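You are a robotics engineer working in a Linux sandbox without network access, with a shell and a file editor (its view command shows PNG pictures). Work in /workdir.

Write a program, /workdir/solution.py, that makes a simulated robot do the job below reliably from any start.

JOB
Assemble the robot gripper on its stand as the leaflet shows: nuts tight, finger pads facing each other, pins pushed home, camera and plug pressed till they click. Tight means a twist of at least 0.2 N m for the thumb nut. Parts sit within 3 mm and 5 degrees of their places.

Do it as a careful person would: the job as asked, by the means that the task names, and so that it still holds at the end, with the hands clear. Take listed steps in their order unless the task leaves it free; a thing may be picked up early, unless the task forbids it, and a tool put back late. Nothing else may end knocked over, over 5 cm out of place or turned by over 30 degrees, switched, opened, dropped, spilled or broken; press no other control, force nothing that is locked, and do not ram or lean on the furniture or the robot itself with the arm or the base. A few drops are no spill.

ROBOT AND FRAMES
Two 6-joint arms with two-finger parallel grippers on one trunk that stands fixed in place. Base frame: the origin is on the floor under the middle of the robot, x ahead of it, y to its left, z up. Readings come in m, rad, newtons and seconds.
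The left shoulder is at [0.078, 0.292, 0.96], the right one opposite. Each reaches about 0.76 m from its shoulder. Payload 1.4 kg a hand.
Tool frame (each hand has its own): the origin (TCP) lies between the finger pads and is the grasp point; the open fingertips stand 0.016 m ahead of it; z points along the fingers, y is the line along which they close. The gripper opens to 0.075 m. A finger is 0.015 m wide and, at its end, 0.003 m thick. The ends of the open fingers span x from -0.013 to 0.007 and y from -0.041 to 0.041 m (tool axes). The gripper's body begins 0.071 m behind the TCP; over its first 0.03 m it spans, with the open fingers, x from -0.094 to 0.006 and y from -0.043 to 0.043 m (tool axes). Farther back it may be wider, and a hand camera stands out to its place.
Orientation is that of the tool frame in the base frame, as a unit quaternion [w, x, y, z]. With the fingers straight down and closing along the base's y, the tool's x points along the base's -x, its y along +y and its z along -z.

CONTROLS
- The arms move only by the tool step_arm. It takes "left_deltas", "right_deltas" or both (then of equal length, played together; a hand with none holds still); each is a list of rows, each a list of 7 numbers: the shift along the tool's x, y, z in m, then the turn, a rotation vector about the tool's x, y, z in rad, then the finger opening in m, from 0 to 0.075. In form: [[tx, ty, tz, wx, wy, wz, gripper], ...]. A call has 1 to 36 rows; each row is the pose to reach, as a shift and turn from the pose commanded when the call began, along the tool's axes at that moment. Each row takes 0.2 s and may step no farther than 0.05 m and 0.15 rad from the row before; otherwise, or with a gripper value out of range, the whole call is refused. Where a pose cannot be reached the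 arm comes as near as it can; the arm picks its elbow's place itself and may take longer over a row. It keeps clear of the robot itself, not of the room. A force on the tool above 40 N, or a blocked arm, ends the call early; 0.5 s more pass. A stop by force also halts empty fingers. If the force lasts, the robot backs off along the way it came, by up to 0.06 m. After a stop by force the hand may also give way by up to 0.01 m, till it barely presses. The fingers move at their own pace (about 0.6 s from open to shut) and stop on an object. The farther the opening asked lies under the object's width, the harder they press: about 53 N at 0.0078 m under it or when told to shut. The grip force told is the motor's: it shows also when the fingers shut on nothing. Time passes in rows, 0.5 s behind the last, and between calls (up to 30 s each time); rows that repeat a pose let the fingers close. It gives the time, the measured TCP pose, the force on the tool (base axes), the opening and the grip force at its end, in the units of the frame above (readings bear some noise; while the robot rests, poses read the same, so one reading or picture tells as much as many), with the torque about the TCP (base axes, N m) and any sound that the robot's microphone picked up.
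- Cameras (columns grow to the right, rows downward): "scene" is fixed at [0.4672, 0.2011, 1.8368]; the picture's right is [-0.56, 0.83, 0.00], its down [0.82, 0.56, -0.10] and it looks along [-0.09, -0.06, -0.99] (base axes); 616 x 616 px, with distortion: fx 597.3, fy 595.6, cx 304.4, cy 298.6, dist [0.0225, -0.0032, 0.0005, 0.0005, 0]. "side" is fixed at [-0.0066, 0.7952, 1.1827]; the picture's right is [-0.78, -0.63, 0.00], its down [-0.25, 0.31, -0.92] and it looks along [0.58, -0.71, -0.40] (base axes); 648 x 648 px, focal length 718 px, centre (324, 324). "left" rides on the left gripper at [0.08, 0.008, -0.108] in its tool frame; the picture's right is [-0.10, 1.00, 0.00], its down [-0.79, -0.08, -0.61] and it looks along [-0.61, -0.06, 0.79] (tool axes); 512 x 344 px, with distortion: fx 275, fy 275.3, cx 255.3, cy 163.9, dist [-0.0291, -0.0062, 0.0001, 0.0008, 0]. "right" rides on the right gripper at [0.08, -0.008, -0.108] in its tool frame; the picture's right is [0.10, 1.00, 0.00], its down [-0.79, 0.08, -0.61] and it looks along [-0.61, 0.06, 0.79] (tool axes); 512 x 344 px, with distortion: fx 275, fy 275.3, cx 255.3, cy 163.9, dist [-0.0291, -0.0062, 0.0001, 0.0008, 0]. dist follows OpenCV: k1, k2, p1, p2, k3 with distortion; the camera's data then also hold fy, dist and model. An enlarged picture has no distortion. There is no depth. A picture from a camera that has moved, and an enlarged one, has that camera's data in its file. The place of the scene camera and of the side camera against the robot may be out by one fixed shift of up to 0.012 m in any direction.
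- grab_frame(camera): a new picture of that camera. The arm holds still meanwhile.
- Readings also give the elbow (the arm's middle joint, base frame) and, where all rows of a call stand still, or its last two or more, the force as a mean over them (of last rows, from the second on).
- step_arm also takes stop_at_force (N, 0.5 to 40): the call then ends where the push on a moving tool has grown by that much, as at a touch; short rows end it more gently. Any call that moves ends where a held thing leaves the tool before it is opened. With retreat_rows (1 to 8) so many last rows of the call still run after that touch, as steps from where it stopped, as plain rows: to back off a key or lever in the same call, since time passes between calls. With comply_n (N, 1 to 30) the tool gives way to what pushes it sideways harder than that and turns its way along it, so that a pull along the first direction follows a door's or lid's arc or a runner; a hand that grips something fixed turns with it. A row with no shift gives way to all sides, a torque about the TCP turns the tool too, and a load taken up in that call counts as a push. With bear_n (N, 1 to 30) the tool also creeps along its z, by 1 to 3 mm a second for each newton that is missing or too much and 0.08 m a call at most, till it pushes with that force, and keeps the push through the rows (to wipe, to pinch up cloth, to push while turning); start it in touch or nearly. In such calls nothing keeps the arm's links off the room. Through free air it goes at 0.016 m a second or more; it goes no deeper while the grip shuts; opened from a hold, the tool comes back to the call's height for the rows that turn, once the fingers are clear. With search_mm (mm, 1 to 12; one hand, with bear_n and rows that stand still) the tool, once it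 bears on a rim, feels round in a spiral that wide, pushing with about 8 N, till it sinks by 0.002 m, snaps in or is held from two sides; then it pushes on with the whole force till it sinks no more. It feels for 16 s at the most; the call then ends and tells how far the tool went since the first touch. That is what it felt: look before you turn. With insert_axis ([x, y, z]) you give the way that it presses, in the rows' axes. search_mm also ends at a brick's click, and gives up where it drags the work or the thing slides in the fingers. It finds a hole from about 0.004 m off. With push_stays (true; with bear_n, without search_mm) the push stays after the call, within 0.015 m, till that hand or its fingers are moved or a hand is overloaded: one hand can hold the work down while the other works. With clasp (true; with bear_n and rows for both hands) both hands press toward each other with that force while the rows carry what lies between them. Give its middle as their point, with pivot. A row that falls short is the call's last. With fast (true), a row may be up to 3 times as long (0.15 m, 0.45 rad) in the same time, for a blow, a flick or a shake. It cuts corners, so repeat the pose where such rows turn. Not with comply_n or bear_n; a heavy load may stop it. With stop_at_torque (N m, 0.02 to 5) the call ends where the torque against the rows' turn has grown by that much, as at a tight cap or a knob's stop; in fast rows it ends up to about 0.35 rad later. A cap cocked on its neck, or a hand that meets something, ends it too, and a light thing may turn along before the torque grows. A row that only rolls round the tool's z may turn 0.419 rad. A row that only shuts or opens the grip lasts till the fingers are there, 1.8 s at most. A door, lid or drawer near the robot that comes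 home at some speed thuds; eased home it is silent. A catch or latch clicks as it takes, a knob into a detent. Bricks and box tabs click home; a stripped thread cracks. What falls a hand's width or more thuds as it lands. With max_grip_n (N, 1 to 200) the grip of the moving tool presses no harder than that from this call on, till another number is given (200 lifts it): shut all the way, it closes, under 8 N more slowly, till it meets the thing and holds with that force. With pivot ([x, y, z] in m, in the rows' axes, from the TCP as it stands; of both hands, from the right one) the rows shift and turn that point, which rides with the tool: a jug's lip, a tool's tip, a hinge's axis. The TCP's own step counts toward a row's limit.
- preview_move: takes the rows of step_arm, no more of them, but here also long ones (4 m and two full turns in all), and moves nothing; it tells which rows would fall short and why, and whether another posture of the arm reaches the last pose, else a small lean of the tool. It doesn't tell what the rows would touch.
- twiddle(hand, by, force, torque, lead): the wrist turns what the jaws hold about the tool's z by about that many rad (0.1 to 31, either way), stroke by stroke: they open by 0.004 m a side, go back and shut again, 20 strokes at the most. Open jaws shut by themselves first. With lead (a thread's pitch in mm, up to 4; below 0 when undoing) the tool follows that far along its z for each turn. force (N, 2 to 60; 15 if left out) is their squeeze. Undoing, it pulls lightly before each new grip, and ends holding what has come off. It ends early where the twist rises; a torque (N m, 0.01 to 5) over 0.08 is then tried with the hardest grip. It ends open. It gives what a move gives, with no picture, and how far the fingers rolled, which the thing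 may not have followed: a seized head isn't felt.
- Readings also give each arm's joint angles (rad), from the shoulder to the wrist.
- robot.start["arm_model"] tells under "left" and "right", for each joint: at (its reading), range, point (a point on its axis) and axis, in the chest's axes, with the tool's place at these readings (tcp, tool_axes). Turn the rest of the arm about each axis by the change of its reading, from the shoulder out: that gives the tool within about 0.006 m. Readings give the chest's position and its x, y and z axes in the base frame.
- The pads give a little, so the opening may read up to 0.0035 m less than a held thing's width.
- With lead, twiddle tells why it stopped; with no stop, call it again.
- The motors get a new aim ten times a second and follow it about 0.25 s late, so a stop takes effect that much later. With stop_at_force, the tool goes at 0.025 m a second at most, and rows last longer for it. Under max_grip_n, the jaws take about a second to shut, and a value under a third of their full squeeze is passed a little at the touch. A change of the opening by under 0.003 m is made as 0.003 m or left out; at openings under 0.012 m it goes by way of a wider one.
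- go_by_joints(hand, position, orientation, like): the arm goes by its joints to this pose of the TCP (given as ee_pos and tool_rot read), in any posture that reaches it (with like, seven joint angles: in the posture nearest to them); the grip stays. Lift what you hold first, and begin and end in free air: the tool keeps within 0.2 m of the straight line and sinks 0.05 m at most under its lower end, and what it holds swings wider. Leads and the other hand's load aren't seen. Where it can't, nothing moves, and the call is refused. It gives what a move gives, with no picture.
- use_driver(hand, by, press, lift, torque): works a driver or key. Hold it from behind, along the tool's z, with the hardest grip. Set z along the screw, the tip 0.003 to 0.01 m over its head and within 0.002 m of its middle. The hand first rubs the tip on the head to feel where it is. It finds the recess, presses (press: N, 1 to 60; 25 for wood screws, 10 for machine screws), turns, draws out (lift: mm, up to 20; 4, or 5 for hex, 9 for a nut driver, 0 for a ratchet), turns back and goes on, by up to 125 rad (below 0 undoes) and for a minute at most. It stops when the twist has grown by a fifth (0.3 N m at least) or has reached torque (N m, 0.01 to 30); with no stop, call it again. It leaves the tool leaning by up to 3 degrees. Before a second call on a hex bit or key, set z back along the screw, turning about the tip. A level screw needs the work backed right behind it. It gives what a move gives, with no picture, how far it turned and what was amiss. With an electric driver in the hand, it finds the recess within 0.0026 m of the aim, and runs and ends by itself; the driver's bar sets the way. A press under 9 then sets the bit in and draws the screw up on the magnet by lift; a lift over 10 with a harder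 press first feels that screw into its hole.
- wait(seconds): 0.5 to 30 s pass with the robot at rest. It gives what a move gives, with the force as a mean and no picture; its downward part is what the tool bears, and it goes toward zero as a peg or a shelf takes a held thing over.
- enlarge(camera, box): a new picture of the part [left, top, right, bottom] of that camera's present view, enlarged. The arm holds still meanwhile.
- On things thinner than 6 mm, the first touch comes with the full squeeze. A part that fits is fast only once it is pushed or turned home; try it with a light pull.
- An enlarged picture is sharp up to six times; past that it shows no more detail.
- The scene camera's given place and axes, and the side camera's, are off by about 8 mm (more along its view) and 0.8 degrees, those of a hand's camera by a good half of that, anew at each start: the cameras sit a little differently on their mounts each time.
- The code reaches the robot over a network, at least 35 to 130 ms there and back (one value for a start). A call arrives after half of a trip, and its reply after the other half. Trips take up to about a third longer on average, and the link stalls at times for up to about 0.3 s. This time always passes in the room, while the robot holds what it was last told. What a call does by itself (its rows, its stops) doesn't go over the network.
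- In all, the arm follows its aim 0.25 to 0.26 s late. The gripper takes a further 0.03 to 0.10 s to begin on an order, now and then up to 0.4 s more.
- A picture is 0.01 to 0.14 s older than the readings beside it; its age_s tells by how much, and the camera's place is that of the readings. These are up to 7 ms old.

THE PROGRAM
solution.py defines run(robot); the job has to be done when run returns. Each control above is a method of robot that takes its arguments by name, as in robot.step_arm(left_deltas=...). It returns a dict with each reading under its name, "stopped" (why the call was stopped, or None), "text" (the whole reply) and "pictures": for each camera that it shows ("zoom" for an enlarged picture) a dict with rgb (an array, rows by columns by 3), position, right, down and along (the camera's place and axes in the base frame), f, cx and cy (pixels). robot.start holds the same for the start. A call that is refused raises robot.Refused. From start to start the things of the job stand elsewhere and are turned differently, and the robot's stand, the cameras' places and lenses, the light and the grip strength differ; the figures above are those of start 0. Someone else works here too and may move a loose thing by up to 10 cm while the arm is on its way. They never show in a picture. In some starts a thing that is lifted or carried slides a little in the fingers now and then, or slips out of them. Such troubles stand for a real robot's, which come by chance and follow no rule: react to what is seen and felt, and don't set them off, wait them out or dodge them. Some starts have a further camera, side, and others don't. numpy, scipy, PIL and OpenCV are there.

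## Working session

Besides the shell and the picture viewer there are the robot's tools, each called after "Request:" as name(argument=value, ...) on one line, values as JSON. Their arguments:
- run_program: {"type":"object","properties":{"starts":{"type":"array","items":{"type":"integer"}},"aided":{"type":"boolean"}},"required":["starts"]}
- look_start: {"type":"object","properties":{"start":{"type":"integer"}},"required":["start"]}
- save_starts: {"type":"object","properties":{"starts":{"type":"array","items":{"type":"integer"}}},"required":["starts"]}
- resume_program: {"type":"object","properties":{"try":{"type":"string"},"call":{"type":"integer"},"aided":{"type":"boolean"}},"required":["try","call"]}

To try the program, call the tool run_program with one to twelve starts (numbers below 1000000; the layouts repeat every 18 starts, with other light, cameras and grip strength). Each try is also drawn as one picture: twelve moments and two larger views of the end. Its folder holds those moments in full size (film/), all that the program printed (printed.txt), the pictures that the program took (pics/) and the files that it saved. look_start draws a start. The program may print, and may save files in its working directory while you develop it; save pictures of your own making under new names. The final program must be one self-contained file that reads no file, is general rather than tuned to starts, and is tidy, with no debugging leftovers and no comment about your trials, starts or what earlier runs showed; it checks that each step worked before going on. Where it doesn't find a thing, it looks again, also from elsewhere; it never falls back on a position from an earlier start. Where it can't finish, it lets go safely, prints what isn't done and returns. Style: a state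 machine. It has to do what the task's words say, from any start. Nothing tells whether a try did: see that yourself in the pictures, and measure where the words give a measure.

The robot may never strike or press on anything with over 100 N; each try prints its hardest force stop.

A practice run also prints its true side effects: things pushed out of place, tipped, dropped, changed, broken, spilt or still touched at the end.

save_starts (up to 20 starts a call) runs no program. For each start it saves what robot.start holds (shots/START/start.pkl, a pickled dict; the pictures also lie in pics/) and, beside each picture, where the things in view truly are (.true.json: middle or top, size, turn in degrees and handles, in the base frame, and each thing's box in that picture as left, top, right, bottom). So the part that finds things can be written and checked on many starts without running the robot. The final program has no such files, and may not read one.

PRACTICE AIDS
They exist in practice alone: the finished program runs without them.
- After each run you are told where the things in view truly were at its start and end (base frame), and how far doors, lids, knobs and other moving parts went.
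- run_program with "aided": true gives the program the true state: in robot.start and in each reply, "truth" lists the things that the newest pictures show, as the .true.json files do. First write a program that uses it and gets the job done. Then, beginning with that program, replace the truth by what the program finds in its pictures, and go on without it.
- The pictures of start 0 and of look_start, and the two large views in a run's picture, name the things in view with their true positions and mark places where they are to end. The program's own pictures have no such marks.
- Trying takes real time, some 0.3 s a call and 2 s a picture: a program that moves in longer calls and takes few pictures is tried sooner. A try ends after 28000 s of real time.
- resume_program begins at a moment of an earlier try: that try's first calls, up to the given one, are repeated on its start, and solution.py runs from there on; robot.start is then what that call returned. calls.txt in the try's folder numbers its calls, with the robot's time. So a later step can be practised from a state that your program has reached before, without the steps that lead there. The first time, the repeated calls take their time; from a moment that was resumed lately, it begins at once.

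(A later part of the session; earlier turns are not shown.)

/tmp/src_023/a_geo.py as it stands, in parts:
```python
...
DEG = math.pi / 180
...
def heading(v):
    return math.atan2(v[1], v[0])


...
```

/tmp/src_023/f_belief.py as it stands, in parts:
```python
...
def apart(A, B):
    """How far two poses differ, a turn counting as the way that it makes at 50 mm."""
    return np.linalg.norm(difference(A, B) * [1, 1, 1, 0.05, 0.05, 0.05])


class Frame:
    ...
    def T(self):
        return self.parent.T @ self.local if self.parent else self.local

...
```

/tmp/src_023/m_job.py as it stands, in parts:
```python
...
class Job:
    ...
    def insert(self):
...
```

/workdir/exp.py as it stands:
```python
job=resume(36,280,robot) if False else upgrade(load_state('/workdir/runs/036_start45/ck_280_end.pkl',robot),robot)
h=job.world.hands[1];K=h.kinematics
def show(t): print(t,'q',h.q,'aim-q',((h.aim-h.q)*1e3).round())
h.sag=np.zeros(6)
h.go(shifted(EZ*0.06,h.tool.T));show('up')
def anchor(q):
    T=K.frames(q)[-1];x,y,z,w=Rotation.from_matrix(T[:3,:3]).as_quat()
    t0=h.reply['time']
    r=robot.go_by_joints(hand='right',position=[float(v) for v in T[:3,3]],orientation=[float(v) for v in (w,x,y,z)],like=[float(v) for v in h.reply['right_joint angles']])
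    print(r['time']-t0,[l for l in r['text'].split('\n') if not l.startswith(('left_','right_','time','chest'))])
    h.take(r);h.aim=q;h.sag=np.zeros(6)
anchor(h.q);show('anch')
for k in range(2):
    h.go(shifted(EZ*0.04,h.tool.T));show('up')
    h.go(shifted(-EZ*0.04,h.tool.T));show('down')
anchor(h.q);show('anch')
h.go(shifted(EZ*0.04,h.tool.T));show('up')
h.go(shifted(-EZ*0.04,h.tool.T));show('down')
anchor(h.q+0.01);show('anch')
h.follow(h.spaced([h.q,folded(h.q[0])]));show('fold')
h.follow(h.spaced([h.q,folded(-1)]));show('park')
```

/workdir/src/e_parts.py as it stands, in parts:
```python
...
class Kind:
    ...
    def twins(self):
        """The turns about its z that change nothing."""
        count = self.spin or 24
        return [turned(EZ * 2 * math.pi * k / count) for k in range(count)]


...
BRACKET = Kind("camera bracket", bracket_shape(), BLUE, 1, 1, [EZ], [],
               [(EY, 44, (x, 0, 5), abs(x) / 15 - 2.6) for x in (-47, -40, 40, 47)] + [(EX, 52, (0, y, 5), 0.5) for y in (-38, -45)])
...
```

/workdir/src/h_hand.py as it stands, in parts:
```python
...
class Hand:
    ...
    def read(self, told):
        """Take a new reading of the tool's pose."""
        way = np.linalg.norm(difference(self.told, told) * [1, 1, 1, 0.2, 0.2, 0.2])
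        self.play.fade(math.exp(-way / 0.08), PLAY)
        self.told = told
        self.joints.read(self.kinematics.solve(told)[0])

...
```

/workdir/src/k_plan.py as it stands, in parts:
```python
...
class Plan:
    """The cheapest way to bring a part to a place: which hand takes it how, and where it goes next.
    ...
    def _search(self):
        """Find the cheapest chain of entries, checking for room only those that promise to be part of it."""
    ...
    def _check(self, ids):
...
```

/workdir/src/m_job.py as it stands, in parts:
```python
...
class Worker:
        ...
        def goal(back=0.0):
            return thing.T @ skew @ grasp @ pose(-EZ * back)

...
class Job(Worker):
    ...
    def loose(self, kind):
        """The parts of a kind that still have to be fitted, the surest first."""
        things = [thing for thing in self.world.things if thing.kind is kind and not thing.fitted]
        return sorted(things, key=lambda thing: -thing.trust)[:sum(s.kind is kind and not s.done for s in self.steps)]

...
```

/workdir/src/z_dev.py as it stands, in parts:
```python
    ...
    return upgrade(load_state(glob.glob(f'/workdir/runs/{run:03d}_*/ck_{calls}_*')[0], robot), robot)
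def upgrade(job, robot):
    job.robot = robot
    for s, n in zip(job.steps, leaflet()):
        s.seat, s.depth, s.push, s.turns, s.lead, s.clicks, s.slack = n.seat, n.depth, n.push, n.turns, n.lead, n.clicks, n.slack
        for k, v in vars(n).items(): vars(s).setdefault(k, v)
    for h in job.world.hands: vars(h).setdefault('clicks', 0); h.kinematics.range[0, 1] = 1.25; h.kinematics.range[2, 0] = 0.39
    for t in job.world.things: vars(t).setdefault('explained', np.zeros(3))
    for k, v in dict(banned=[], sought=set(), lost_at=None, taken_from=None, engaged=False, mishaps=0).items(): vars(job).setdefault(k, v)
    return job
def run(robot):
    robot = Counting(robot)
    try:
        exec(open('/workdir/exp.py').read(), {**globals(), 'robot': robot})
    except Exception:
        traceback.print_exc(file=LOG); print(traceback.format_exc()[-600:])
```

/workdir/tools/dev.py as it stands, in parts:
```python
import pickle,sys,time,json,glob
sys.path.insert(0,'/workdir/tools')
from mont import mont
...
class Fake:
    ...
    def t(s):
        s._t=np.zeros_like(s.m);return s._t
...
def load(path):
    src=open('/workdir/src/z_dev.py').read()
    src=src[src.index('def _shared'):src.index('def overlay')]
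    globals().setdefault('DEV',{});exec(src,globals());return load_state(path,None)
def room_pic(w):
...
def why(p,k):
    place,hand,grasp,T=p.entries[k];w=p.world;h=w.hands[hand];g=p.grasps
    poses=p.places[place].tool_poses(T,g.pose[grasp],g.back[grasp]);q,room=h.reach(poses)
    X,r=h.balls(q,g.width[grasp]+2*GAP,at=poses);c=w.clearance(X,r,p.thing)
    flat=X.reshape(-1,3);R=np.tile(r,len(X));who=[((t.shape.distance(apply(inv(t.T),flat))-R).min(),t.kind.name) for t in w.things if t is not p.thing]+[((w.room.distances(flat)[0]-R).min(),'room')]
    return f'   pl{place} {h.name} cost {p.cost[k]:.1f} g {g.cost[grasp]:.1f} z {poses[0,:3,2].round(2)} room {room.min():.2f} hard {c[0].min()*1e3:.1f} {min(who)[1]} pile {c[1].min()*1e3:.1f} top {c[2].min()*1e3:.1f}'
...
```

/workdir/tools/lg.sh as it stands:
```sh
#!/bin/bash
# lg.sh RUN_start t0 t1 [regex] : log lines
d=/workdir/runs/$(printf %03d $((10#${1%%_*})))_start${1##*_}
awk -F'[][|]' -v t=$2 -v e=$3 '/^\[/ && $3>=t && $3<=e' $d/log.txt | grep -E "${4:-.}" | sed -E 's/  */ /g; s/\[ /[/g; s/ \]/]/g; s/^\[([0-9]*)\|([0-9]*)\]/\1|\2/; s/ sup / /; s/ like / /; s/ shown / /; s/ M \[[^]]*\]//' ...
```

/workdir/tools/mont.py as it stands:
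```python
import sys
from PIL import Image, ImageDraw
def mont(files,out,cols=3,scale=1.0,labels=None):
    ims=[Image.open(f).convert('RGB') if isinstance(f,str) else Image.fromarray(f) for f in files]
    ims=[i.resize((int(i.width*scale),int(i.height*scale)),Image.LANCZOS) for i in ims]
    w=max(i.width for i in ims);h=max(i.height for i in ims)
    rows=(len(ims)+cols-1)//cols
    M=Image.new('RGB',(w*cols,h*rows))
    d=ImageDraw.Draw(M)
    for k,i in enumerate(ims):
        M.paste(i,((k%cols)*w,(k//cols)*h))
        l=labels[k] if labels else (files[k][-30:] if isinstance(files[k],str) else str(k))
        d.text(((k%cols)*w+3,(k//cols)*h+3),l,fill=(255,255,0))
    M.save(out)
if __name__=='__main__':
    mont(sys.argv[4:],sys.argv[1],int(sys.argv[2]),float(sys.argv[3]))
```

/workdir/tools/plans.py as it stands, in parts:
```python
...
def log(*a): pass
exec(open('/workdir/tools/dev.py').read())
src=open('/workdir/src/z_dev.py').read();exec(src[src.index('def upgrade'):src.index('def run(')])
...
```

View /workdir/v/a.png

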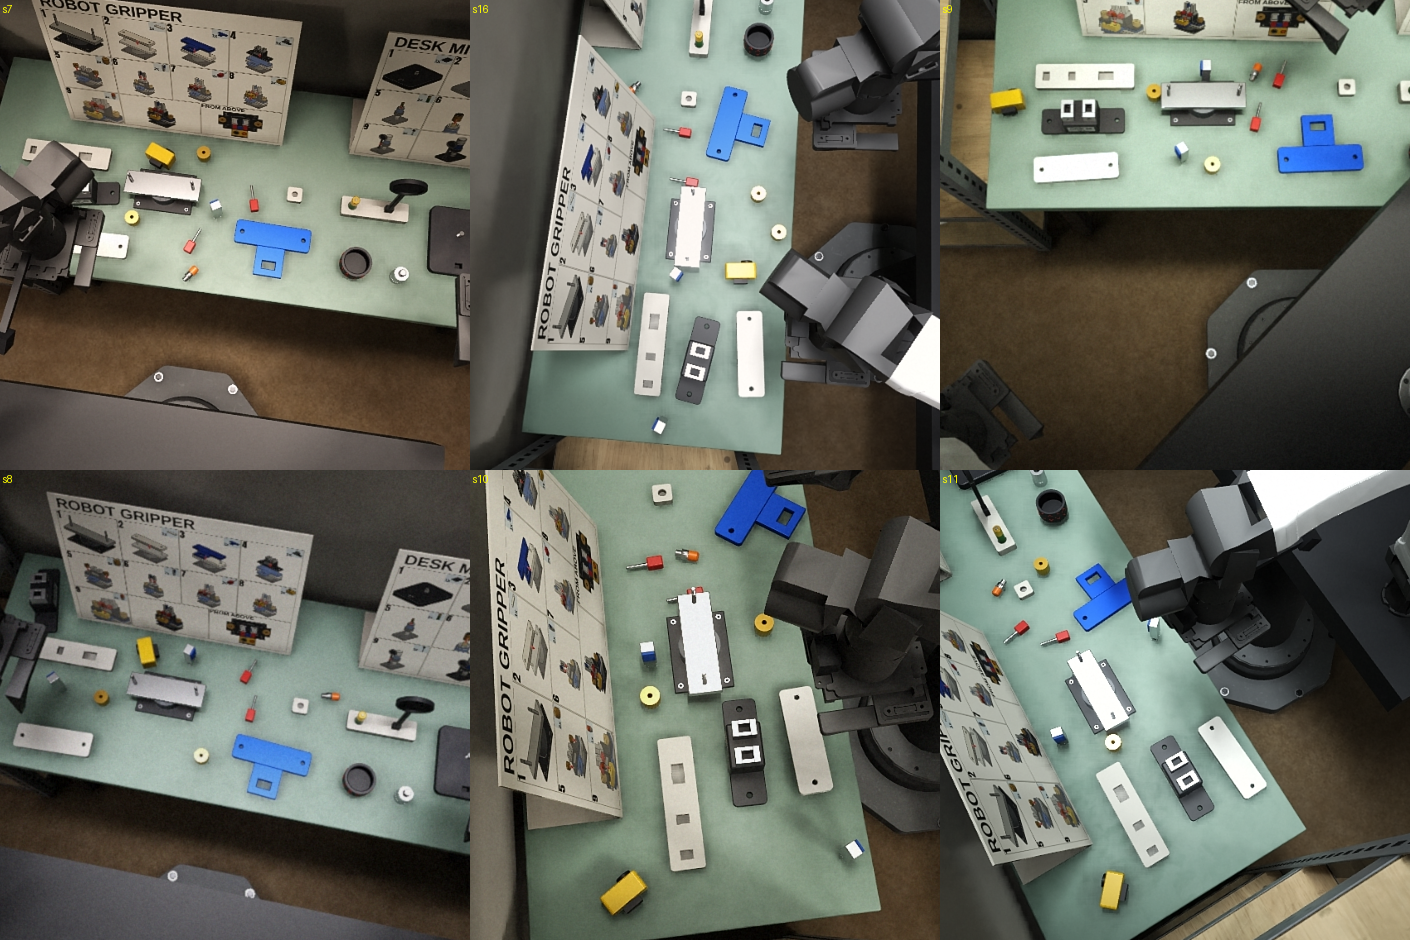

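```bash
cd /workdir; export OMP_NUM_THREADS=1; cat > tools/w.py <<'E'
import sys; sys.path.insert(0,'/workdir/tools')
def log(*a): pass
exec(open('/workdir/tools/dev.py').read())
src=open('/workdir/src/z_dev.py').read();exec(src[src.index('def upgrade'):src.index('def run(')])
def ck(run,calls):
    r,s=run.split('_');return upgrade(load(glob.glob(f'/workdir/runs/{int(r):03d}_start{s}/ck_{calls}_*')[0]),None)
def chain_of(p):
    tot,chain=p._search();print('total',round(tot,1))
    for k in chain or []: print(why(p,k), 'at',p.entries[k][3][:3,3],'up',p.entries[k][3][2,:3].round(1))
def best(p,pl,n=5,skew0=False):
    ids=np.array([k for k,e in enumerate(p.entries) if e[0]==pl and (not skew0 or apart(e[3],p.thing.T)<1e-4 or any(apart(e[3],p.thing.T@t)<1e-4 for t in p.thing.kind.twins()))],int)
    un=ids[~p.checked[ids]]
    for k in range(0,len(un),50): p._check(un[k:k+50])
    print(' place',pl,len(ids))
    for k in ids[np.argsort(p.cost[ids])[:n]]: print(why(p,k))
E
cat > /tmp/a.py <<'E'
exec(open('/workdir/tools/w.py').read())
job=ck('36_43',370);w=job.world
step=job.steps[2];t=job.loose(BRACKET)[0];print(t.middle,heading(t.T[:3,0])/DEG,heading(step.goal()[:3,0])/DEG)
p=Plan(w,t,step);chain_of(p);best(p,0,4);best(p,0,4,True);best(p,1,4)
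cv2.imwrite('v/a.png',cv2.resize(room_pic(w),None,fx=2,fy=2,interpolation=0)[...,::-1])
E
python3 /tmp/a.py
```

```text
[ 0.445 -0.158  0.725] -92.26003824305035 -90.80667102021964
total 21.2
   pl0 right cost 10.1 g 1.1 z [-0.04  0.17 -0.98] room 0.51 hard 1.3 padded finger pile -2.0 top 0.4 at [ 0.471 -0.152  0.72 ] up [-0.  0.  1.]
   pl12 right cost 3.7 g 1.1 z [-0.09  0.15 -0.98] room 0.52 hard 14.1 padded finger pile 18.5 top 0.6 at [ 0.448 -0.097  0.72 ] up [0. 0. 1.]
   pl12 left cost 4.0 g 1.6 z [ 0.09 -0.15 -0.98] room 0.20 hard 15.5 padded finger pile 31.2 top 0.6 at [ 0.448 -0.097  0.72 ] up [0. 0. 1.]
   pl1 left cost 3.4 g 1.6 z [-0.   -0.17 -0.98] room 0.10 hard 3.3 spacer plate pile 148.0 top 54.4 at [0.536 0.053 0.774] up [-0. -0.  1.]
 place 0 231
   pl0 right cost 10.1 g 1.1 z [-0.04  0.17 -0.98] room 0.51 hard 1.3 padded finger pile -2.0 top 0.4
   pl0 right cost 11.6 g 1.6 z [ 0.  0. -1.] room 0.52 hard 15.3 padded finger pile 3.0 top 1.4
   pl0 right cost 11.7 g 1.1 z [ 0.  0. -1.] room 0.52 hard 15.0 padded finger pile 1.9 top 1.4
   pl0 right cost 12.3 g 1.6 z [-0.04  0.17 -0.98] room 0.50 hard 1.3 padded finger pile -3.6 top 0.5
 place 0 28
   pl0 right cost 14.7 g 1.1 z [ 0.  0. -1.] room 0.29 hard 111.0 holder pile -29.6 top 1.3
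   pl0 right cost 14.9 g 1.1 z [ 0.01  0.17 -0.98] room 0.36 hard 104.8 holder pile -27.5 top 0.5
   pl0 right cost 14.9 g 1.6 z [ 0.  0. -1.] room 0.53 hard 45.8 lock pin pile -29.7 top 1.3
   pl0 right cost 14.9 g 1.6 z [ 0.  0. -1.] room 0.31 hard 111.0 holder pile -27.8 top 1.3
 place 1 333
   pl1 left cost 0.3 g 0.5 z [ 0.17 -0.   -0.98] room 0.23 hard 11.7 spacer plate pile 144.2 top 48.0
   pl1 left cost 0.3 g 0.5 z [ 0.34 -0.   -0.94] room 0.40 hard 10.7 spacer plate pile 148.0 top 44.7
   pl1 left cost 0.3 g 0.5 z [ 0.34 -0.   -0.94] room 0.40 hard 12.8 spacer plate pile 148.0 top 47.5
   pl1 left cost 0.3 g 0.6 z [ 0.17 -0.   -0.98] room 0.23 hard 10.0 spacer plate pile 144.4 top 45.0
```

View /workdir/v/a.png

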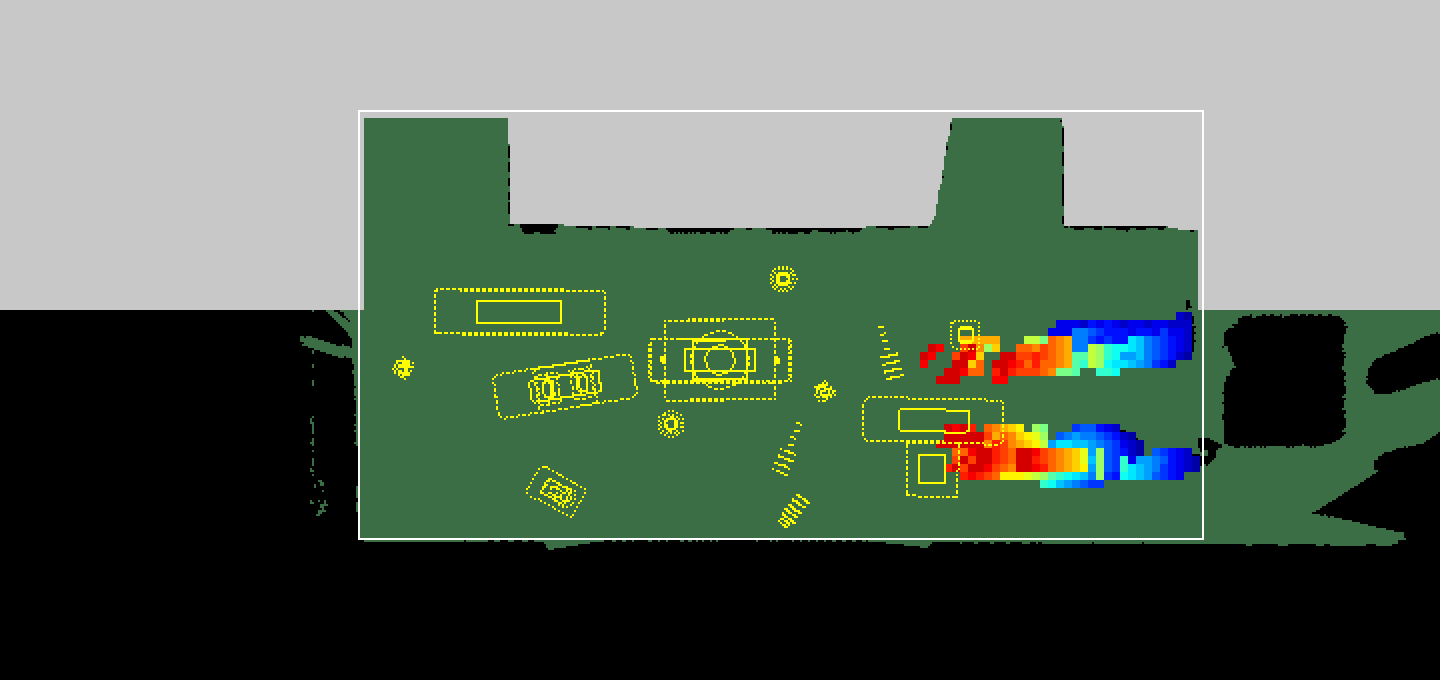

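```bash
cd /workdir; cat src/i_room.py
```

```text
# ---------------------------------------------------------------- the room

class Room:
    """The bench and whatever stands on or round it that is not a known thing.

    Its frame lies on the bench top under the stand, with y toward the back. Wide patches at the back that no camera
    has seen as bare bench are leaflets, which lean back. Whatever else hides the bench from the scene camera is a
    pile of voxels, from which each later view carves those that it looks through. Only dark piles count as tall.
    """

    CELL, VOXEL, LEAN = 2 * MM, 8 * MM, 14 * DEG
    LOW, SIZE = np.array([-0.72, -0.32, 0]), np.array([1.44, 0.68, 0.208])

    def __init__(self, stand, picture, camera):
        self.cells = self._grid(self.CELL, [1, 1, 0])[:, :, 0]
        self.voxels = self._grid(self.VOXEL, [1, 1, 1])
        self.T = stand
        self.T = stand @ turned(EZ * self._skew(picture, camera))
        self.eye = apply(inv(self.T), camera[:3, 3])
        self.floor = np.zeros(self.cells.shape[:2], bool)
        self.air = np.zeros(self.voxels.shape[:3], bool)
        self.see(picture, camera)
        self.top = self.floor.copy()
        self.in_view = picture.inside(picture.pixels(apply(inv(camera) @ self.T, self.cells)), 2)
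        bench = self._big(ndimage.binary_opening(self.floor, iterations=3), 2000)
        ranges = [self.cells[:, 0, 0][bench.sum(1) > 20], self.cells[0, :, 1][bench.sum(0) > 20]]
        self.low, self.high = np.array([(ticks.min(), ticks.max()) for ticks in ranges]).T
        self.maps = None

    def _grid(self, step, axes):
        ticks = [low + (np.arange(round(size / step)) + 0.5) * step if used else [0]
                 for low, size, used in zip(self.LOW, self.SIZE, axes)]
        return np.stack(np.meshgrid(*ticks, indexing="ij"), -1).astype(np.float32)

    @staticmethod
    def _light(picture, share):
        return picture.rgb.max(2) > share * picture.table[2]

    def _width(self, X, picture, camera, mask=None):
        """For points in the room's frame: how wide (m) the bare bench, or a mask, shows round each."""
        if mask is None:
            mask = cv2.medianBlur(picture.maps(1)[TABLE, BORDER:-BORDER, BORDER:-BORDER], 3) > 0.5
        width = cv2.distanceTransform(mask.astype(np.uint8), cv2.DIST_L2, 3).clip(0, 99)
        C = apply(inv(camera) @ self.T, X)
        uv = picture.pixels(C)
        at = np.round(uv).clip(0, picture.size - 1).astype(int)
        return width[at[..., 1], at[..., 0]] * C[..., 2].clip(0) / picture.f * picture.inside(uv)

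    @staticmethod
    def _big(mask, area):
        labels = ndimage.label(mask)[0]
        return (np.bincount(labels.ravel()) > area)[labels] & mask

    def _skew(self, picture, camera):
        """The direction of the bench's long edges."""
        bench = self._big(self._width(self.cells, picture, camera) > 0, 2000)
        rim = self.cells[bench & ~ndimage.binary_erosion(bench, iterations=2)]
        rim = rim[picture.inside(picture.pixels(apply(inv(camera) @ self.T, rim)), 8) & (rim[:, 1] < -0.08)]
        turns = np.arange(-12, 12.1, 0.25) * DEG
        counts = [np.histogram(rim @ rot(EZ * turn)[:, 1], np.arange(-0.5, 0, 4 * MM))[0].max() for turn in turns]
        return turns[np.argmax(counts)] if max(counts) > 100 else 0.0

    def see(self, picture, camera):
        self.floor |= self._width(self.cells, picture, camera) > 0
        self.air[~self.air] = self._width(self.voxels[~self.air], picture, camera) > 0.75 * self.VOXEL
        high = ~self.air & (self.voxels[..., 2] > 0.065)
        self.air[high] = self._width(self.voxels[high], picture, camera, self._light(picture, 0.7)) > 0.75 * self.VOXEL
        self.maps = None

    def explain(self, shape, T):
        """A known thing accounts for the room it takes and for the bench that it hides from the scene camera."""
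        T = inv(self.T) @ T
        near = np.linalg.norm(self.cells - T[:3, 3], axis=-1) < 0.2
        behind = hidden(self.cells[near], self.eye, moved(shape.solids, T), None, 7 * MM)
        self.floor[near] |= behind
        self.top[near] |= behind
        near = np.linalg.norm(self.voxels - T[:3, 3], axis=-1) < 0.15
        self.air[near] |= shape.distance(apply(inv(T), self.voxels[near])) < 12 * MM
        X = apply(T, shape.cloud)[:, :2]
        self.low, self.high = np.minimum(self.low, X.min(0) - 0.01), np.maximum(self.high, X.max(0) + 0.01)
        self.maps = None

    def _build(self):
        u, v = self.cells[..., 0], self.cells[..., 1]
        within = ((self.cells[..., :2] > self.low + 6 * MM) & (self.cells[..., :2] < self.high - 6 * MM)).all(-1)
        taken = (~ndimage.binary_opening(self.floor, iterations=2) | ~within) & (v > 0.05)
        boards = cv2.morphologyEx(taken.astype(np.uint8), cv2.MORPH_OPEN, np.ones((101, 45))) > 0
        to_boards = (ndimage.distance_transform_edt(~boards) - ndimage.distance_transform_edt(boards)) * self.CELL
        front = v[boards & (np.abs(u) < 0.1)].min(initial=1.0)
        piles = ~np.where(self.in_view, self.top, self.floor) & within & (v < front - 8 * MM)
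        piles = self._big(ndimage.binary_opening(piles), 20)
        piles = ndimage.binary_dilation(piles, iterations=2)
        X = self.voxels[~self.air]
        shadows = self.eye + (X - self.eye) * self.eye[2] / (self.eye[2] - X[:, 2:])
        solid = ~self.air
        solid[~self.air] = ndimage.map_coordinates(piles, (shadows - self.LOW)[:, :2].T / self.CELL - 0.5, order=0)
        solid = np.pad(self._big(solid, 3), ((0, 0), (0, 0), (0, 6)))
        self.maps = to_boards, ndimage.distance_transform_edt(~solid) * self.VOXEL

    def seen_bare(self, X):
        at = (apply(inv(self.T), X) - self.LOW)[:, :2].T / self.CELL - 0.5
        return ndimage.map_coordinates(self.floor, at, order=0)

    def on_bench(self, X, margin=0.0):
        X = apply(inv(self.T), X)[..., :2]
        return ((X > self.low + margin) & (X < self.high - margin)).all(-1)

    def distances(self, X):
        """How far points are from the bench's surroundings, and how far from the piles."""
        if self.maps is None:
            self._build()
        low, high, (to_boards, to_piles) = self.low, self.high, self.maps
        u, v, h = (X := apply(inv(self.T), X)).T
        ends = np.maximum(np.minimum(u - low[0], high[0] - u) + 0.018, low[1] - 0.03 - v)
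        at = np.stack([u - self.LOW[0], v - h * math.tan(self.LEAN) - self.LOW[1]]) / self.CELL - 0.5
        boards = np.maximum(ndimage.map_coordinates(to_boards, at, order=0, mode="nearest"), h - 0.31)
        piles = ndimage.map_coordinates(to_piles, (X - self.LOW).T / self.VOXEL - 0.5, order=1, cval=0.2)
        return np.minimum(np.minimum(ends, high[1] + 0.01 - v), boards), piles - 2 * MM
```

```bash
cd /workdir; sed -n 1,182p src/c_model.py
```

```text
# ---------------------------------------------------------------- shapes

COLOURS = ["table", "blue", "red", "yellow", "brass", "orange", "white", "black", "metal"]
TABLE, BLUE, RED, YELLOW, BRASS, ORANGE, WHITE, BLACK, METAL = range(9)
OUTLINE, CREASE, MARK = range(3)


class Shape:
    """A thing made of rounded boxes. Sizes are given in mm and kept in m.

    An edge sample is a row of `rows`: core point, tangent, the normals of the two faces that meet there, the
    radius that rounds it, whether it is a mark, its colour, its solid, and its weights as an outline and as a
    crease. A mark is a line drawn on one face; its second normal points away from the darker side.
    """

    def __init__(self, step=1.0):
        self.step = step
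        self.rows = np.zeros((0, 18))
        self.faces = np.zeros((0, 7))
        self.solids, self.boxes = [], []
        self.cloud = np.zeros((0, 3))

    def _edges(self, T, core, tangent, n1, n2, radius, colour, weights, mark=False):
        core = np.atleast_2d(core)
        R = T[:3, :3].T
        parts = [apply(T, core * MM)] + [np.broadcast_to(v, core.shape) @ R for v in (tangent, n1, n2)]
        rest = np.tile([radius * MM, mark, colour, len(self.solids) - 1, *weights], (len(core), 1))
        self.rows = np.vstack([self.rows, np.hstack(parts + [rest])])

    def _ring(self, a, b, corner):
        """Points and outward normals round a rectangle of half sizes a and b with round corners."""
        points, normals = [], []
        for k in range(4):
            n = rot(EZ * k * math.pi / 2) @ EX
            t = np.cross(EZ, n)
            out, half = (a, b - corner) if k % 2 == 0 else (b, a - corner)
            count = int(2 * half / self.step + 0.13)
            for s in (np.arange(count) + 0.5) / max(count, 1) * 2 - 1:
                points.append(n * out + t * half * s)
                normals.append(n)
            count = max(int(corner * math.pi / 2 / self.step), 3) if corner > 1.9 else 0
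            for s in (np.arange(count) + 0.5) / max(count, 1) * math.pi / 2:
                m = n * math.cos(s) + t * math.sin(s)
                points.append(n * (out - corner) + t * half + m * corner)
                normals.append(m)
        return np.array(points), np.array(normals)

    def box(self, size, at, colour, corner=0.0, fillet=0.0, R=None, ends=(1, 1), creases=(0, 0, 0)):
        """A box with its middle at `at`. `corner` rounds it about its z, `fillet` rounds its two ends.

        `ends` weighs the rims of its bottom and top as outlines; `creases` weighs them and its sides as inner edges.
        """
        a, b, c = np.array(size, float) / 2
        T = pose(np.array(at, float) * MM, R)
        corner = max(corner, fillet)
        turns = np.arange(16 if corner > 1.9 else 4) * (math.pi / 8 if corner > 1.9 else math.pi / 2)
        N = np.vstack([np.stack([np.cos(turns), np.sin(turns), 0 * turns], 1), EZ, -EZ])
        far = np.abs(N) @ [a - corner, b - corner, c] + corner * (N[:, 2] == 0)
        N = N @ T[:3, :3].T
        self.solids.append((N, far * MM + N @ T[:3, 3], T[:3, 3], math.sqrt(a * a + b * b + c * c) * MM))
        self.boxes.append((inv(T), np.array([a - corner, b - corner, c]) * MM, corner * MM))
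        P, n = self._ring(a, b, corner)
        for sign, weights in zip((-1, 1), zip(ends, creases)):
            if any(weights):
                self._edges(T, P - n * fillet + EZ * sign * (c - fillet), np.cross(EZ, n), EZ * sign, n, fillet, colour, weights)
        count = max(int(2 * (c - fillet) / self.step + 0.13), 1)
        z = ((np.arange(count) + 0.5) / count * 2 - 1) * (c - fillet)
        for sx, sy in ((1, 1), (1, -1), (-1, 1), (-1, -1)):
            core = np.stack([0 * z + sx * (a - corner), 0 * z + sy * (b - corner), z], 1)
            self._edges(T, core, EZ, EX * sx, EY * sy, corner, colour, (1, creases[2]))
        faces = [np.hstack([P + EZ * h, n]) for h in z[len(z) // 6::max(len(z) // 3, 1)]]
        for sign in (-1, 1):
            faces += [np.hstack([P * s + EZ * sign * c, 0 * P + EZ * sign])[::2] for s in (0.85, 0.6)]
        faces = np.vstack(faces)[::2]
        faces = np.hstack([apply(T, faces[:, :3] * MM), faces[:, 3:] @ T[:3, :3].T, 0 * faces[:, :1] + colour])
        self.faces = np.vstack([self.faces, faces])
        rim = np.vstack([P[::max(int(4 / self.step), 1)], P[::max(int(4 / self.step), 1)] * 0.5])
        levels = np.linspace(-c, c, int(2 * c / 8) + 2)
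        self.cloud = np.vstack([self.cloud] + [apply(T, (rim + EZ * h) * MM) for h in levels])
        return self

    def rod(self, width, low, high, colour, at=(0, 0), fillet=0.0, **more):
        return self.box((width, width, high - low), (*at, (low + high) / 2), colour, width / 2, fillet, **more)

    def mark(self, size, at, colour, corner=0.0, R=None, dark_inside=True):
        """The rim of a hole or a patch on a face of the last solid; the face looks along the mark's z."""
        P, n = self._ring(size[0] / 2, size[1] / 2, corner)
        self._edges(pose(np.array(at, float) * MM, R), P, np.cross(EZ, n), EZ, n if dark_inside else -n, 0, colour,
                    (1, 1), True)
        return self

    def patch(self, size, at, colour, R):
        """A light patch on a face of the last solid."""
        T = pose(np.array(at, float) * MM, R)
        spots = np.stack(np.meshgrid(np.linspace(-0.45, 0.45, 12), np.linspace(-0.4, 0.4, 6), [0]), -1).reshape(-1, 3)
        under = (np.abs(apply(inv(T), self.faces[:, :3])) < np.array([*size, 2]) * MM / 2).all(1)
        faces = np.hstack([apply(T, spots * [*size, 0] * MM), 0 * spots + R[:, 2], 0 * spots[:, :1] + colour])
        self.faces = np.vstack([self.faces[~under], faces])
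        return self.mark(size, at, colour, R=R, dark_inside=False)

    def line(self, a, b, facing, outward):
        """A straight dark outline from a to b that shows from the side `facing`."""
        a, b = np.array(a, float), np.array(b, float)
        count = max(int(np.linalg.norm(b - a) / self.step), 2)
        core = a + (b - a) * np.linspace(0.12, 0.88, count)[:, None]
        self._edges(pose(), core, unit(b - a), unit(facing), unit(outward), 0, BLACK, (1, 1), True)
        return self

    def hole(self, width, at, colour, **more):
        return self.mark((width, width), at, colour, width / 2, **more)

    def distance(self, X):
        """How far points given in its frame lie outside the shape."""
        out = np.full(len(X), np.inf)
        for into, half, corner in self.boxes:
            x, y, z = (np.abs(apply(into, X)) - half).T
            flat = np.hypot(x.clip(0), y.clip(0)) + np.maximum(x, y).clip(None, 0) - corner
            out = np.minimum(out, np.hypot(flat.clip(0), z.clip(0)) + np.maximum(flat, z).clip(None, 0))
        return out


def hull(points):
    """The convex solid round some points."""
    planes = np.unique(ConvexHull(points).equations.round(6), axis=0)
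    middle = points.mean(0)
    return planes[:, :3], -planes[:, 3], middle, np.linalg.norm(points - middle, axis=1).max()


def hidden(points, eye, solids, own=None, margin=-0.25 * MM):
    """Which points lie behind one of the convex solids (normals, offsets, middle, radius) as seen from `eye`."""
    out = np.zeros(len(points), bool)
    ray = eye - points
    length = np.linalg.norm(ray, axis=1) + 1e-9
    for k, (N, far, middle, radius) in enumerate(solids):
        to = middle - points
        miss = (to * to).sum(1) - ((to * ray).sum(1) / length) ** 2
        near = np.flatnonzero((miss < (radius + abs(margin)) ** 2) & ~out & (True if own is None else own != k))
        if len(near):
            gap, rate = far + margin - points[near] @ N.T, ray[near] @ N.T
            s = gap / np.where(np.abs(rate) < 1e-12, 1e-12, rate)
            enter = np.where(rate < 0, s, 0).max(1)
            leave = np.where(rate >= 0, s, 1).min(1)
            out[near] = enter < leave
    return out


def moved(solids, T):
    R, p = T[:3, :3], T[:3, 3]
    return [(N @ R.T, far + N @ R.T @ p, R @ middle + p, radius) for N, far, middle, radius in solids]


def visible_edges(shape, eye, blockers, skip):
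    """The edge samples that show from `eye`, all in the shape's frame: point, tangent, outward way, kind, colour, weight."""
    rows = shape.rows[::skip]
    core, tangent, n1, n2 = rows[:, 0:3], rows[:, 3:6], rows[:, 6:9], rows[:, 9:12]
    radius, mark = rows[:, 12:13], rows[:, 13] > 0
    view = eye - core
    view /= np.linalg.norm(view, axis=1, keepdims=True)
    f1, f2 = (n1 * view).sum(1), (n2 * view).sum(1)
    outline = ~mark & (f1 * f2 <= 0)
    weight = np.where(outline, rows[:, 16], rows[:, 17])
    keep = (weight > 0) & (outline | (mark & (f1 > 0.25)) | (~mark & (f1 > 0.02) & (f2 > 0.02)))
    across = np.cross(tangent, view)
    size = np.linalg.norm(across, axis=1, keepdims=True)
    keep &= size[:, 0] > 0.2
    across *= np.sign((across * np.where(mark[:, None], n2, n1 + n2)).sum(1, keepdims=True)) / (size + 1e-9)
    points = core + radius * np.where(outline[:, None], across, (n1 + n2) * math.sqrt(0.5))
    keep = np.flatnonzero(keep)
    keep = keep[~hidden(points[keep] + 0.3 * MM * across[keep] * outline[keep, None], eye,
                        shape.solids, rows[keep, 15].astype(int), -0.1 * MM)]
    keep = keep[~hidden(points[keep], eye, blockers, None, 0.0)]
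    kind = np.where(outline, OUTLINE, np.where(mark, MARK, CREASE))
    return points[keep], tangent[keep], across[keep], kind[keep], rows[keep, 14].astype(int), weight[keep]


def in_the_way(solids, middle, radius):
    """Those solids that may hide a ball from an eye at the origin."""
    far = np.linalg.norm(middle)
    return [solid for solid in solids if (along := solid[2] @ middle / far) < far + radius + solid[3]
            and np.linalg.norm(solid[2] - along * middle / far) < solid[3] + 1.2 * radius * max(along + solid[3], 0) / far]
```

```bash
cd /workdir; cat src/g_fit.py
```

```text
# ---------------------------------------------------------------- fitting a shape to a picture

def coarseness(radius, reach=0):
    """How far to shrink a picture to look for a thing of this radius within this reach (pixels)."""
    need = max(radius / 20, reach / BORDER)
    return next((shrink for shrink in (1, 2, 3, 4, 6, 8, 12) if shrink >= need), 16)


def slide(picture, shape, M, S, blockers, shrink):
    """The best score that sliding the shape over the picture finds, given the covariance S of M, and its pose."""
    sight = Sight(picture, shape, M, blockers, 1.5 * shrink)
    if len(sight.X) < 8:
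        return 0.0, M
    A = sight.motion(M).mean(0)
    C = A @ S @ A.T + np.eye(2) * shrink ** 2 / 4
    reach = int(min(3 * math.sqrt(np.linalg.eigvalsh(C)[1]) / shrink + 1, BORDER))
    shifts = np.stack(np.meshgrid(*[np.arange(-reach, reach + 1) * shrink] * 2), -1)
    scores = shift_scores(picture, sight.probes(M, shrink), reach, shrink)
    scores = scores - 0.025 * (shifts @ np.linalg.inv(C) * shifts).sum(-1)
    best = np.unravel_index(scores.argmax(), scores.shape)
    return float(scores[best]), nudge(M, S @ A.T @ np.linalg.solve(C, shifts[best]))


class Fit:
    """A shape fitted to a picture, from its expected pose M in the camera's frame and the covariance S of that.

    `support` is the share of its edges that were found, `likeness` tells how well its colours fit, `shown` is the
    length of the edges that should show (m) and `surprise` the squared distance from M in deviations.
    """

    def __init__(self, picture, shape, M, S, blockers=(), begin=None):
        self.picture, self.M = picture, M if begin is None else begin
        self.support = self.likeness = self.surprise = self.merit = 0.0
        self.H, self.g = np.zeros((6, 6)), np.zeros(6)
        S = S + spread(0.02, 0.02)
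        sight = self.sight = Sight(picture, shape, self.M, blockers)
        self.shown = len(sight.X) * sight.length
        if len(sight.X) < 10:
            self.shown = 0.0
            return
        radius = np.linalg.norm(np.ptp(sight.X, axis=0)) / 2
        finest = max(1.2, 0.3 * MM * sight.scale)
        width = 2.0 * coarseness(radius * sight.scale)
        if begin is None:
            B = sight.motion(M)
            wobble = math.sqrt(((B @ S) * B).sum() / len(B))
            if wobble > 2 * finest:
                self.M = self._rough(shape, S, blockers, B, coarseness(radius * sight.scale, 2 * wobble))
            width = min(width, 1.5 * wobble)
        prior = np.linalg.inv(S)
        while True:
            width = max(width, finest)
            sight = self.sight = Sight(picture, shape, self.M, blockers)
            sight.look(self.M, 2.5 * width)
            for _ in range(3):
                H, g = sight.equations(self.M, width)
                self.M = nudge(self.M, np.linalg.solve(H + prior, g - prior @ difference(M, self.M)))
            if width == finest:
                break
            width /= 2
        if len(sight.X) < 10:
            self.shown = 0.0
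            return
        H, g = sight.equations(self.M, width)
        self.H, self.g = self._tempered(H, g, radius)
        self.support, self.likeness = sight.support(self.M, 1.3 * width), sight.likeness(self.M)
        self.shown = len(sight.X) * sight.length
        self.surprise = float(difference(M, self.M) @ np.linalg.solve(S + self.bias, difference(M, self.M)))
        self.merit = self.support * (0.4 + 0.6 * self.likeness)

    def place_only(self):
        """Normal equations that tell no more than where in the picture the shape is."""
        A = self.sight.motion(self.M).mean(0)
        blur = 1.5 + 0.02 * np.linalg.norm(np.ptp(self.sight.X, axis=0)) * self.sight.scale
        return A.T @ A / blur ** 2, np.zeros(6)

    def _rough(self, shape, S, blockers, B, shrink):
        """Slide the shape over the picture, for several values of its most doubtful other motion."""
        A = B.mean(0)
        rest = S - S @ A.T @ np.linalg.solve(A @ S @ A.T + np.eye(2), A @ S)
        sizes, ways = np.linalg.eig(rest @ np.einsum("nij,nik->jk", B, B) / len(B))
        way, size = ways[:, sizes.real.argmax()].real, math.sqrt(max(sizes.real.max(), 1e-9))
        way = way * size / math.sqrt(((B @ way) ** 2).sum() / len(B))
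        count = min(int(size / shrink + 0.3), 5)
        tries = []
        for k in np.linspace(-2, 2, 2 * count + 1) if count else [0]:
            score, M = slide(self.picture, shape, nudge(self.M, k * way), S, blockers, shrink)
            tries.append((score - 0.025 * k * k, M))
        return max(tries, key=lambda entry: entry[0])[1]

    def _tempered(self, H, g, radius):
        """Edges are never seen quite where they are, however many samples agree."""
        blur = 0.06 * MM + 0.15 / self.sight.scale
        middle = self.sight.X.mean(0)
        view = middle - self.sight.eye
        bias = np.zeros((6, 6))
        bias[:3, :3] = np.eye(3) * blur ** 2 + np.outer(view, view) * ((blur / radius) ** 2 + 0.001 ** 2)
        bias[3:, 3:] = np.eye(3) * ((1.5 * blur / radius) ** 2 + 0.001 ** 2)
        A = adjoint(pose(middle))
        self.bias = A @ bias @ A.T
        soften = np.linalg.inv(np.eye(6) + H @ self.bias)
        return soften @ H, soften @ g


def at_rest(kind, T, shift, turn, rise=0.2, tilt=0.3):
    """The covariance of a pose T that is doubtful along the bench (mm, degrees) and far less so out of it."""
    A = adjoint(inv(T) @ pose(apply(T, kind.middle)))
    return A @ spread([shift, shift, rise], [tilt, tilt, turn]) @ A.T


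def laid_flat(kind, T):
    """The pose at rest on the bench that is nearest to T."""
    up = max(kind.rests + kind.rare_rests, key=lambda axis: axis @ T[2, :3])
    turn = T[:3, :3] @ kind.resting(up, 0, (0, 0))[:3, :3].T
    return kind.resting(up, heading(turn[:, 0]), apply(T, kind.middle))


def hunt(picture, camera, kind, spot, reach, blockers, thorough=False, rise=0.0):
    """The best fit of a resting thing of this kind within about `reach` mm of a spot; `camera` is the camera's pose.

    A thorough hunt also tries the rarer ways to rest, and whether the thing leans on something.
    """
    blockers = in_the_way(blockers, apply(inv(camera), spot), kind.radius + reach * MM)
    camera = pose(-EZ * rise) @ camera
    shrink = coarseness(kind.radius * picture.f / np.linalg.norm(camera[:3, 3] - [*spot[:2], BENCH]) * 1.2)
    tries = []
    for up in kind.rests + kind.rare_rests * thorough:
        upright = abs(up[2]) == 1
        count = 1 if upright and kind.spin == 0 else 30 // (kind.spin if upright else 1)
        for yaw in np.arange(count) * 12 * DEG:
            T = kind.resting(up, yaw, spot)
            score, M = slide(picture, kind.shape, inv(camera) @ T, at_rest(kind, T, reach / 2, 0.1), blockers, shrink)
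            tries.append((score, laid_flat(kind, camera @ M)))
    tries.sort(key=lambda entry: -entry[0])

    def fit(T, *doubt):
        return Fit(picture, kind.shape, inv(camera) @ T, at_rest(kind, T, 6, 12, *doubt), blockers, inv(camera) @ T)

    tried = []
    for score, T in tries:
        if len(tried) < 4 + 2 * thorough and score > 0.7 * tries[0][0] > 0:
            tried += [T] * all(angle(inv(T) @ other) > 20 * DEG for other in tried)
    fits = sorted((fit(T, 0.8, 0.5) for T in tried), key=lambda entry: -entry.merit)
    if thorough and fits and fits[0].merit < 0.6:
        for T in [camera @ flat.M for flat in fits[:3]]:
            for tilt in (0 * EX, EX, -EX, EY, -EY):
                leaning = fit(turned(tilt * 14 * DEG, apply(T, kind.middle)) @ T, 5, 8)
                fits += [leaning] * (leaning.merit > fits[0].merit + 0.1)
    return max(fits, key=lambda entry: entry.merit, default=None)


def on_plane(picture, camera, uv, height):
    """Where the rays of some pixels meet a level plane; those that don't are sent far away."""
    rays = picture.ray(uv) @ camera[:3, :3].T
    return camera[:3, 3] + rays * (height - camera[2, 3]) / np.minimum(rays[..., 2:], -0.05)


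def likely_spots(picture, camera, kind, region, rise):
    """Spots where something of this kind's size and colour stands out, best first; `region` tells where to look."""
    scale = picture.f / max((camera[2, 3] - BENCH) / max(-camera[2, 2], 0.5), 0.05)
    size = np.sort(kind.size)[1] * scale * (0.3 if kind.radius > 0.05 else 0.25)
    maps = picture.maps(1)[:, BORDER:-BORDER, BORDER:-BORDER]
    height = apply(kind.resting(kind.rests[0], 0, (0, 0)), kind.middle)[2] + rise
    spots = on_plane(picture, camera, np.stack(np.meshgrid(*map(np.arange, picture.size)), -1), height)
    hue = {WHITE: 0.3, METAL: 0.3, BLACK: 1.5}.get(kind.colour, 2.5)
    mixed = ((1 - maps[TABLE] + hue * maps[kind.colour]) / (1 + hue) * region(spots)).astype(np.float32)
    response = cv2.GaussianBlur(mixed, (0, 0), size) - cv2.GaussianBlur(mixed, (0, 0), 2.5 * size)
    response *= cv2.GaussianBlur(maps[TABLE], (0, 0), 0.03 * scale) > 0.12
    peaks = (response == cv2.dilate(response, np.ones((2 * int(2 * size) + 3,) * 2))) & (response > 0.03)
    return spots[peaks][np.argsort(-response[peaks])]
```

```bash
cd /workdir; cat tools/ed.py; cat src/a_geo.py | sed -n 1,76p; W=150 tools/lg.sh 36_38 1182 1325 | grep -v 'fit#' | grep -E "PLAN|STATE|MISH|at |servo|seat|STOP" | head -60
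```

```text
def sub(f,a,b):
    f='/workdir/src/'+f;s=open(f).read(); assert s.count(a)>=1,(f,a); open(f,'w').write(s.replace(a,b,1))
def between(f,a,b,new):
    f='/workdir/src/'+f;s=open(f).read(); i=s.index(a); j=s.index(b,i) if b else len(s); open(f,'w').write(s[:i]+new+s[j:])
import functools
import math

import cv2
import numpy as np
from scipy import ndimage
from scipy.spatial import ConvexHull
from scipy.spatial.transform import Rotation

MM = 0.001
DEG = math.pi / 180
EX, EY, EZ = np.eye(3)


# ---------------------------------------------------------------- poses (4 x 4 matrices)

def unit(v):
    v = np.asarray(v, float)
    return v / (np.linalg.norm(v) + 1e-12)


def rot(v):
    return cv2.Rodrigues(np.asarray(v, float).reshape(3, 1))[0]


def rotvec(R):
    return Rotation.from_matrix(R[:3, :3]).as_rotvec()


def angle(R):
    return math.acos(min(1.0, max(-1.0, (R[0, 0] + R[1, 1] + R[2, 2] - 1) / 2)))


def pose(p=(0, 0, 0), R=None):
    T = np.eye(4)
    T[:3, 3] = p
    if R is not None:
        T[:3, :3] = R
    return T


def turned(v, about=(0, 0, 0)):
    """The motion that turns by the rotation vector v about a point."""
    R = rot(v)
    return pose(np.asarray(about, float) - R @ np.asarray(about, float), R)


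def inv(T):
    return pose(-T[:3, :3].T @ T[:3, 3], T[:3, :3].T)


def apply(T, X):
    return np.asarray(X, float) @ T[:3, :3].T + T[:3, 3]


def between(A, B, s):
    """The pose a share s of the way from A to B."""
    return pose(A[:3, 3] + s * (B[:3, 3] - A[:3, 3]), A[:3, :3] @ rot(s * rotvec(A[:3, :3].T @ B[:3, :3])))


def wrap(a):
    return (a + math.pi) % (2 * math.pi) - math.pi


def heading(v):
    return math.atan2(v[1], v[0])


def quat(T):
    x, y, z, w = Rotation.from_matrix(T[:3, :3]).as_quat()
    return [float(w), float(x), float(y), float(z)]


def hand_down(yaw, lean=(0, 0)):
    """Tool axes with the fingers down and the camera trailing the heading `yaw`, then leant by a level rotation vector."""
    return rot([lean[0], lean[1], 0]) @ rot(EZ * yaw) @ np.diag([-1.0, 1.0, -1.0])
975|1182 PLAN link plug right 4.5 True take [-0.444 0.252 -0.86] leave [0.834 -0.228 -0.503] [0.419 -0.102 0.802]
975|1182 STATE take
982|1187 STATE choose
983|1188 PLAN link plug right 4.5 True take [-0.46 0.271 -0.846] leave [0.834 -0.228 -0.503] [0.419 -0.102 0.802]
983|1188 STATE take
990|1193 servo [-0.5 2.2 -1.2 -0.4 0.4 -0.2]
992|1193 servo [0.4 0.1 -1.5 0.1 0.3 -0.3]
994|1195 servo [-1.1 0.2 5.1 0.4 -0. -0.3]
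998|1197 MISHAP something holds the hand back
998|1197 STATE recover
999|1197 STATE choose
1000|1200 PLAN link plug right 7.3 True take [-0.188 0.111 -0.976] leave [0.495 0.851 -0.176] [0.419 -0.102 0.803]
1000|1200 STATE take
1007|1205 servo [-0.7 0.3 0.5 -0.5 -0.1 0.1]
1009|1206 servo [-0.6 -0.1 2.9 0.4 0. -0.1]
1014|1209 servo [-0.3 -0.6 2.1 0.4 -0.3 -0.]
1019|1211 servo [-0.1 -0.7 1.8 0.4 0. -0.]
1025|1215 STATE carry
1026|1215 STATE bring
1035|1225 STATE enter
1044|1231 servo [0.2 3.2 0. 0. -0.6 -0.1]
1048|1235 servo [-0.3 1.4 -0.1 -0. 0. -0.1]
1051|1241 at peck [0. 0.] [0.279 -0.646] [0.2 0.5 7.6 0. -0.1 0.]
1055|1249 at peck [-0.25 0.75] [-0.061 1.625] [-1. 0.1 5.9 -0.2 -0.1 -0.1]
1056|1253 at more [-1.6 -1. 1.5 -0.4 -0.2 1.1]
1057|1256 at ease [-1. 0.3 4. 0.4 0.5 0.8]
1057|1256 STATE press
1058|1257 at [-0.9 0.5 3.9 0.7 0.3 0.6]
1059|1260 at 6 [-1.1 -0.6 2.4 0.6 0.1 0.6]
1060|1263 at 10 [-0.4 -1. 0.2 0.1 0.1 0.9]
1061|1265 at 11 [-1. -1.9 -0.3 -0.3 -0.3 0.7]
1062|1268 at ease [-0.3 0.3 4.3 0.8 0.4 0.4]
1062|1268 STATE release
1064|1272 STATE check
1072|1275 seat [-0.2 -0.4 3.4 0.5 -0.2 0.] 0.21536492071379676
1072|1275 STATE regrip
1072|1280 PLAN regrip right 1.8 [0.012 -0.003 -1.]
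1082|1290 servo [0.2 0.3 0.8 -0.5 -2.3 1.6]
1084|1291 servo [0.1 0.8 0.2 0.4 -0.4 -0.2]
1086|1292 servo [-1.5 0.7 3.5 0.4 -0.1 -0.2]
1088|1293 servo [-0. 0. 0.7 0. 0.1 0.4]
1089|1295 STATE press
1090|1297 at [0.2 -1.2 2.4 -0. -0.1 0.1]
1091|1300 at 6 [-0.2 -1.2 1.4 -0.3 0.3 -0.2]
1092|1304 at 10 [-0.6 -1.9 -0.3 -0.3 0.3 0.]
1093|1307 at 15 [0.4 -2.8 -4.7 -1. 0. 0.]
1094|1311 at ease [0.6 0.2 -1.3 0.3 0.1 0.]
1094|1311 STATE release
1096|1313 STATE check
1103|1317 seat [0.1 -0.1 -0.4 0.1 0.4 0.] 0.7229164979172241
```

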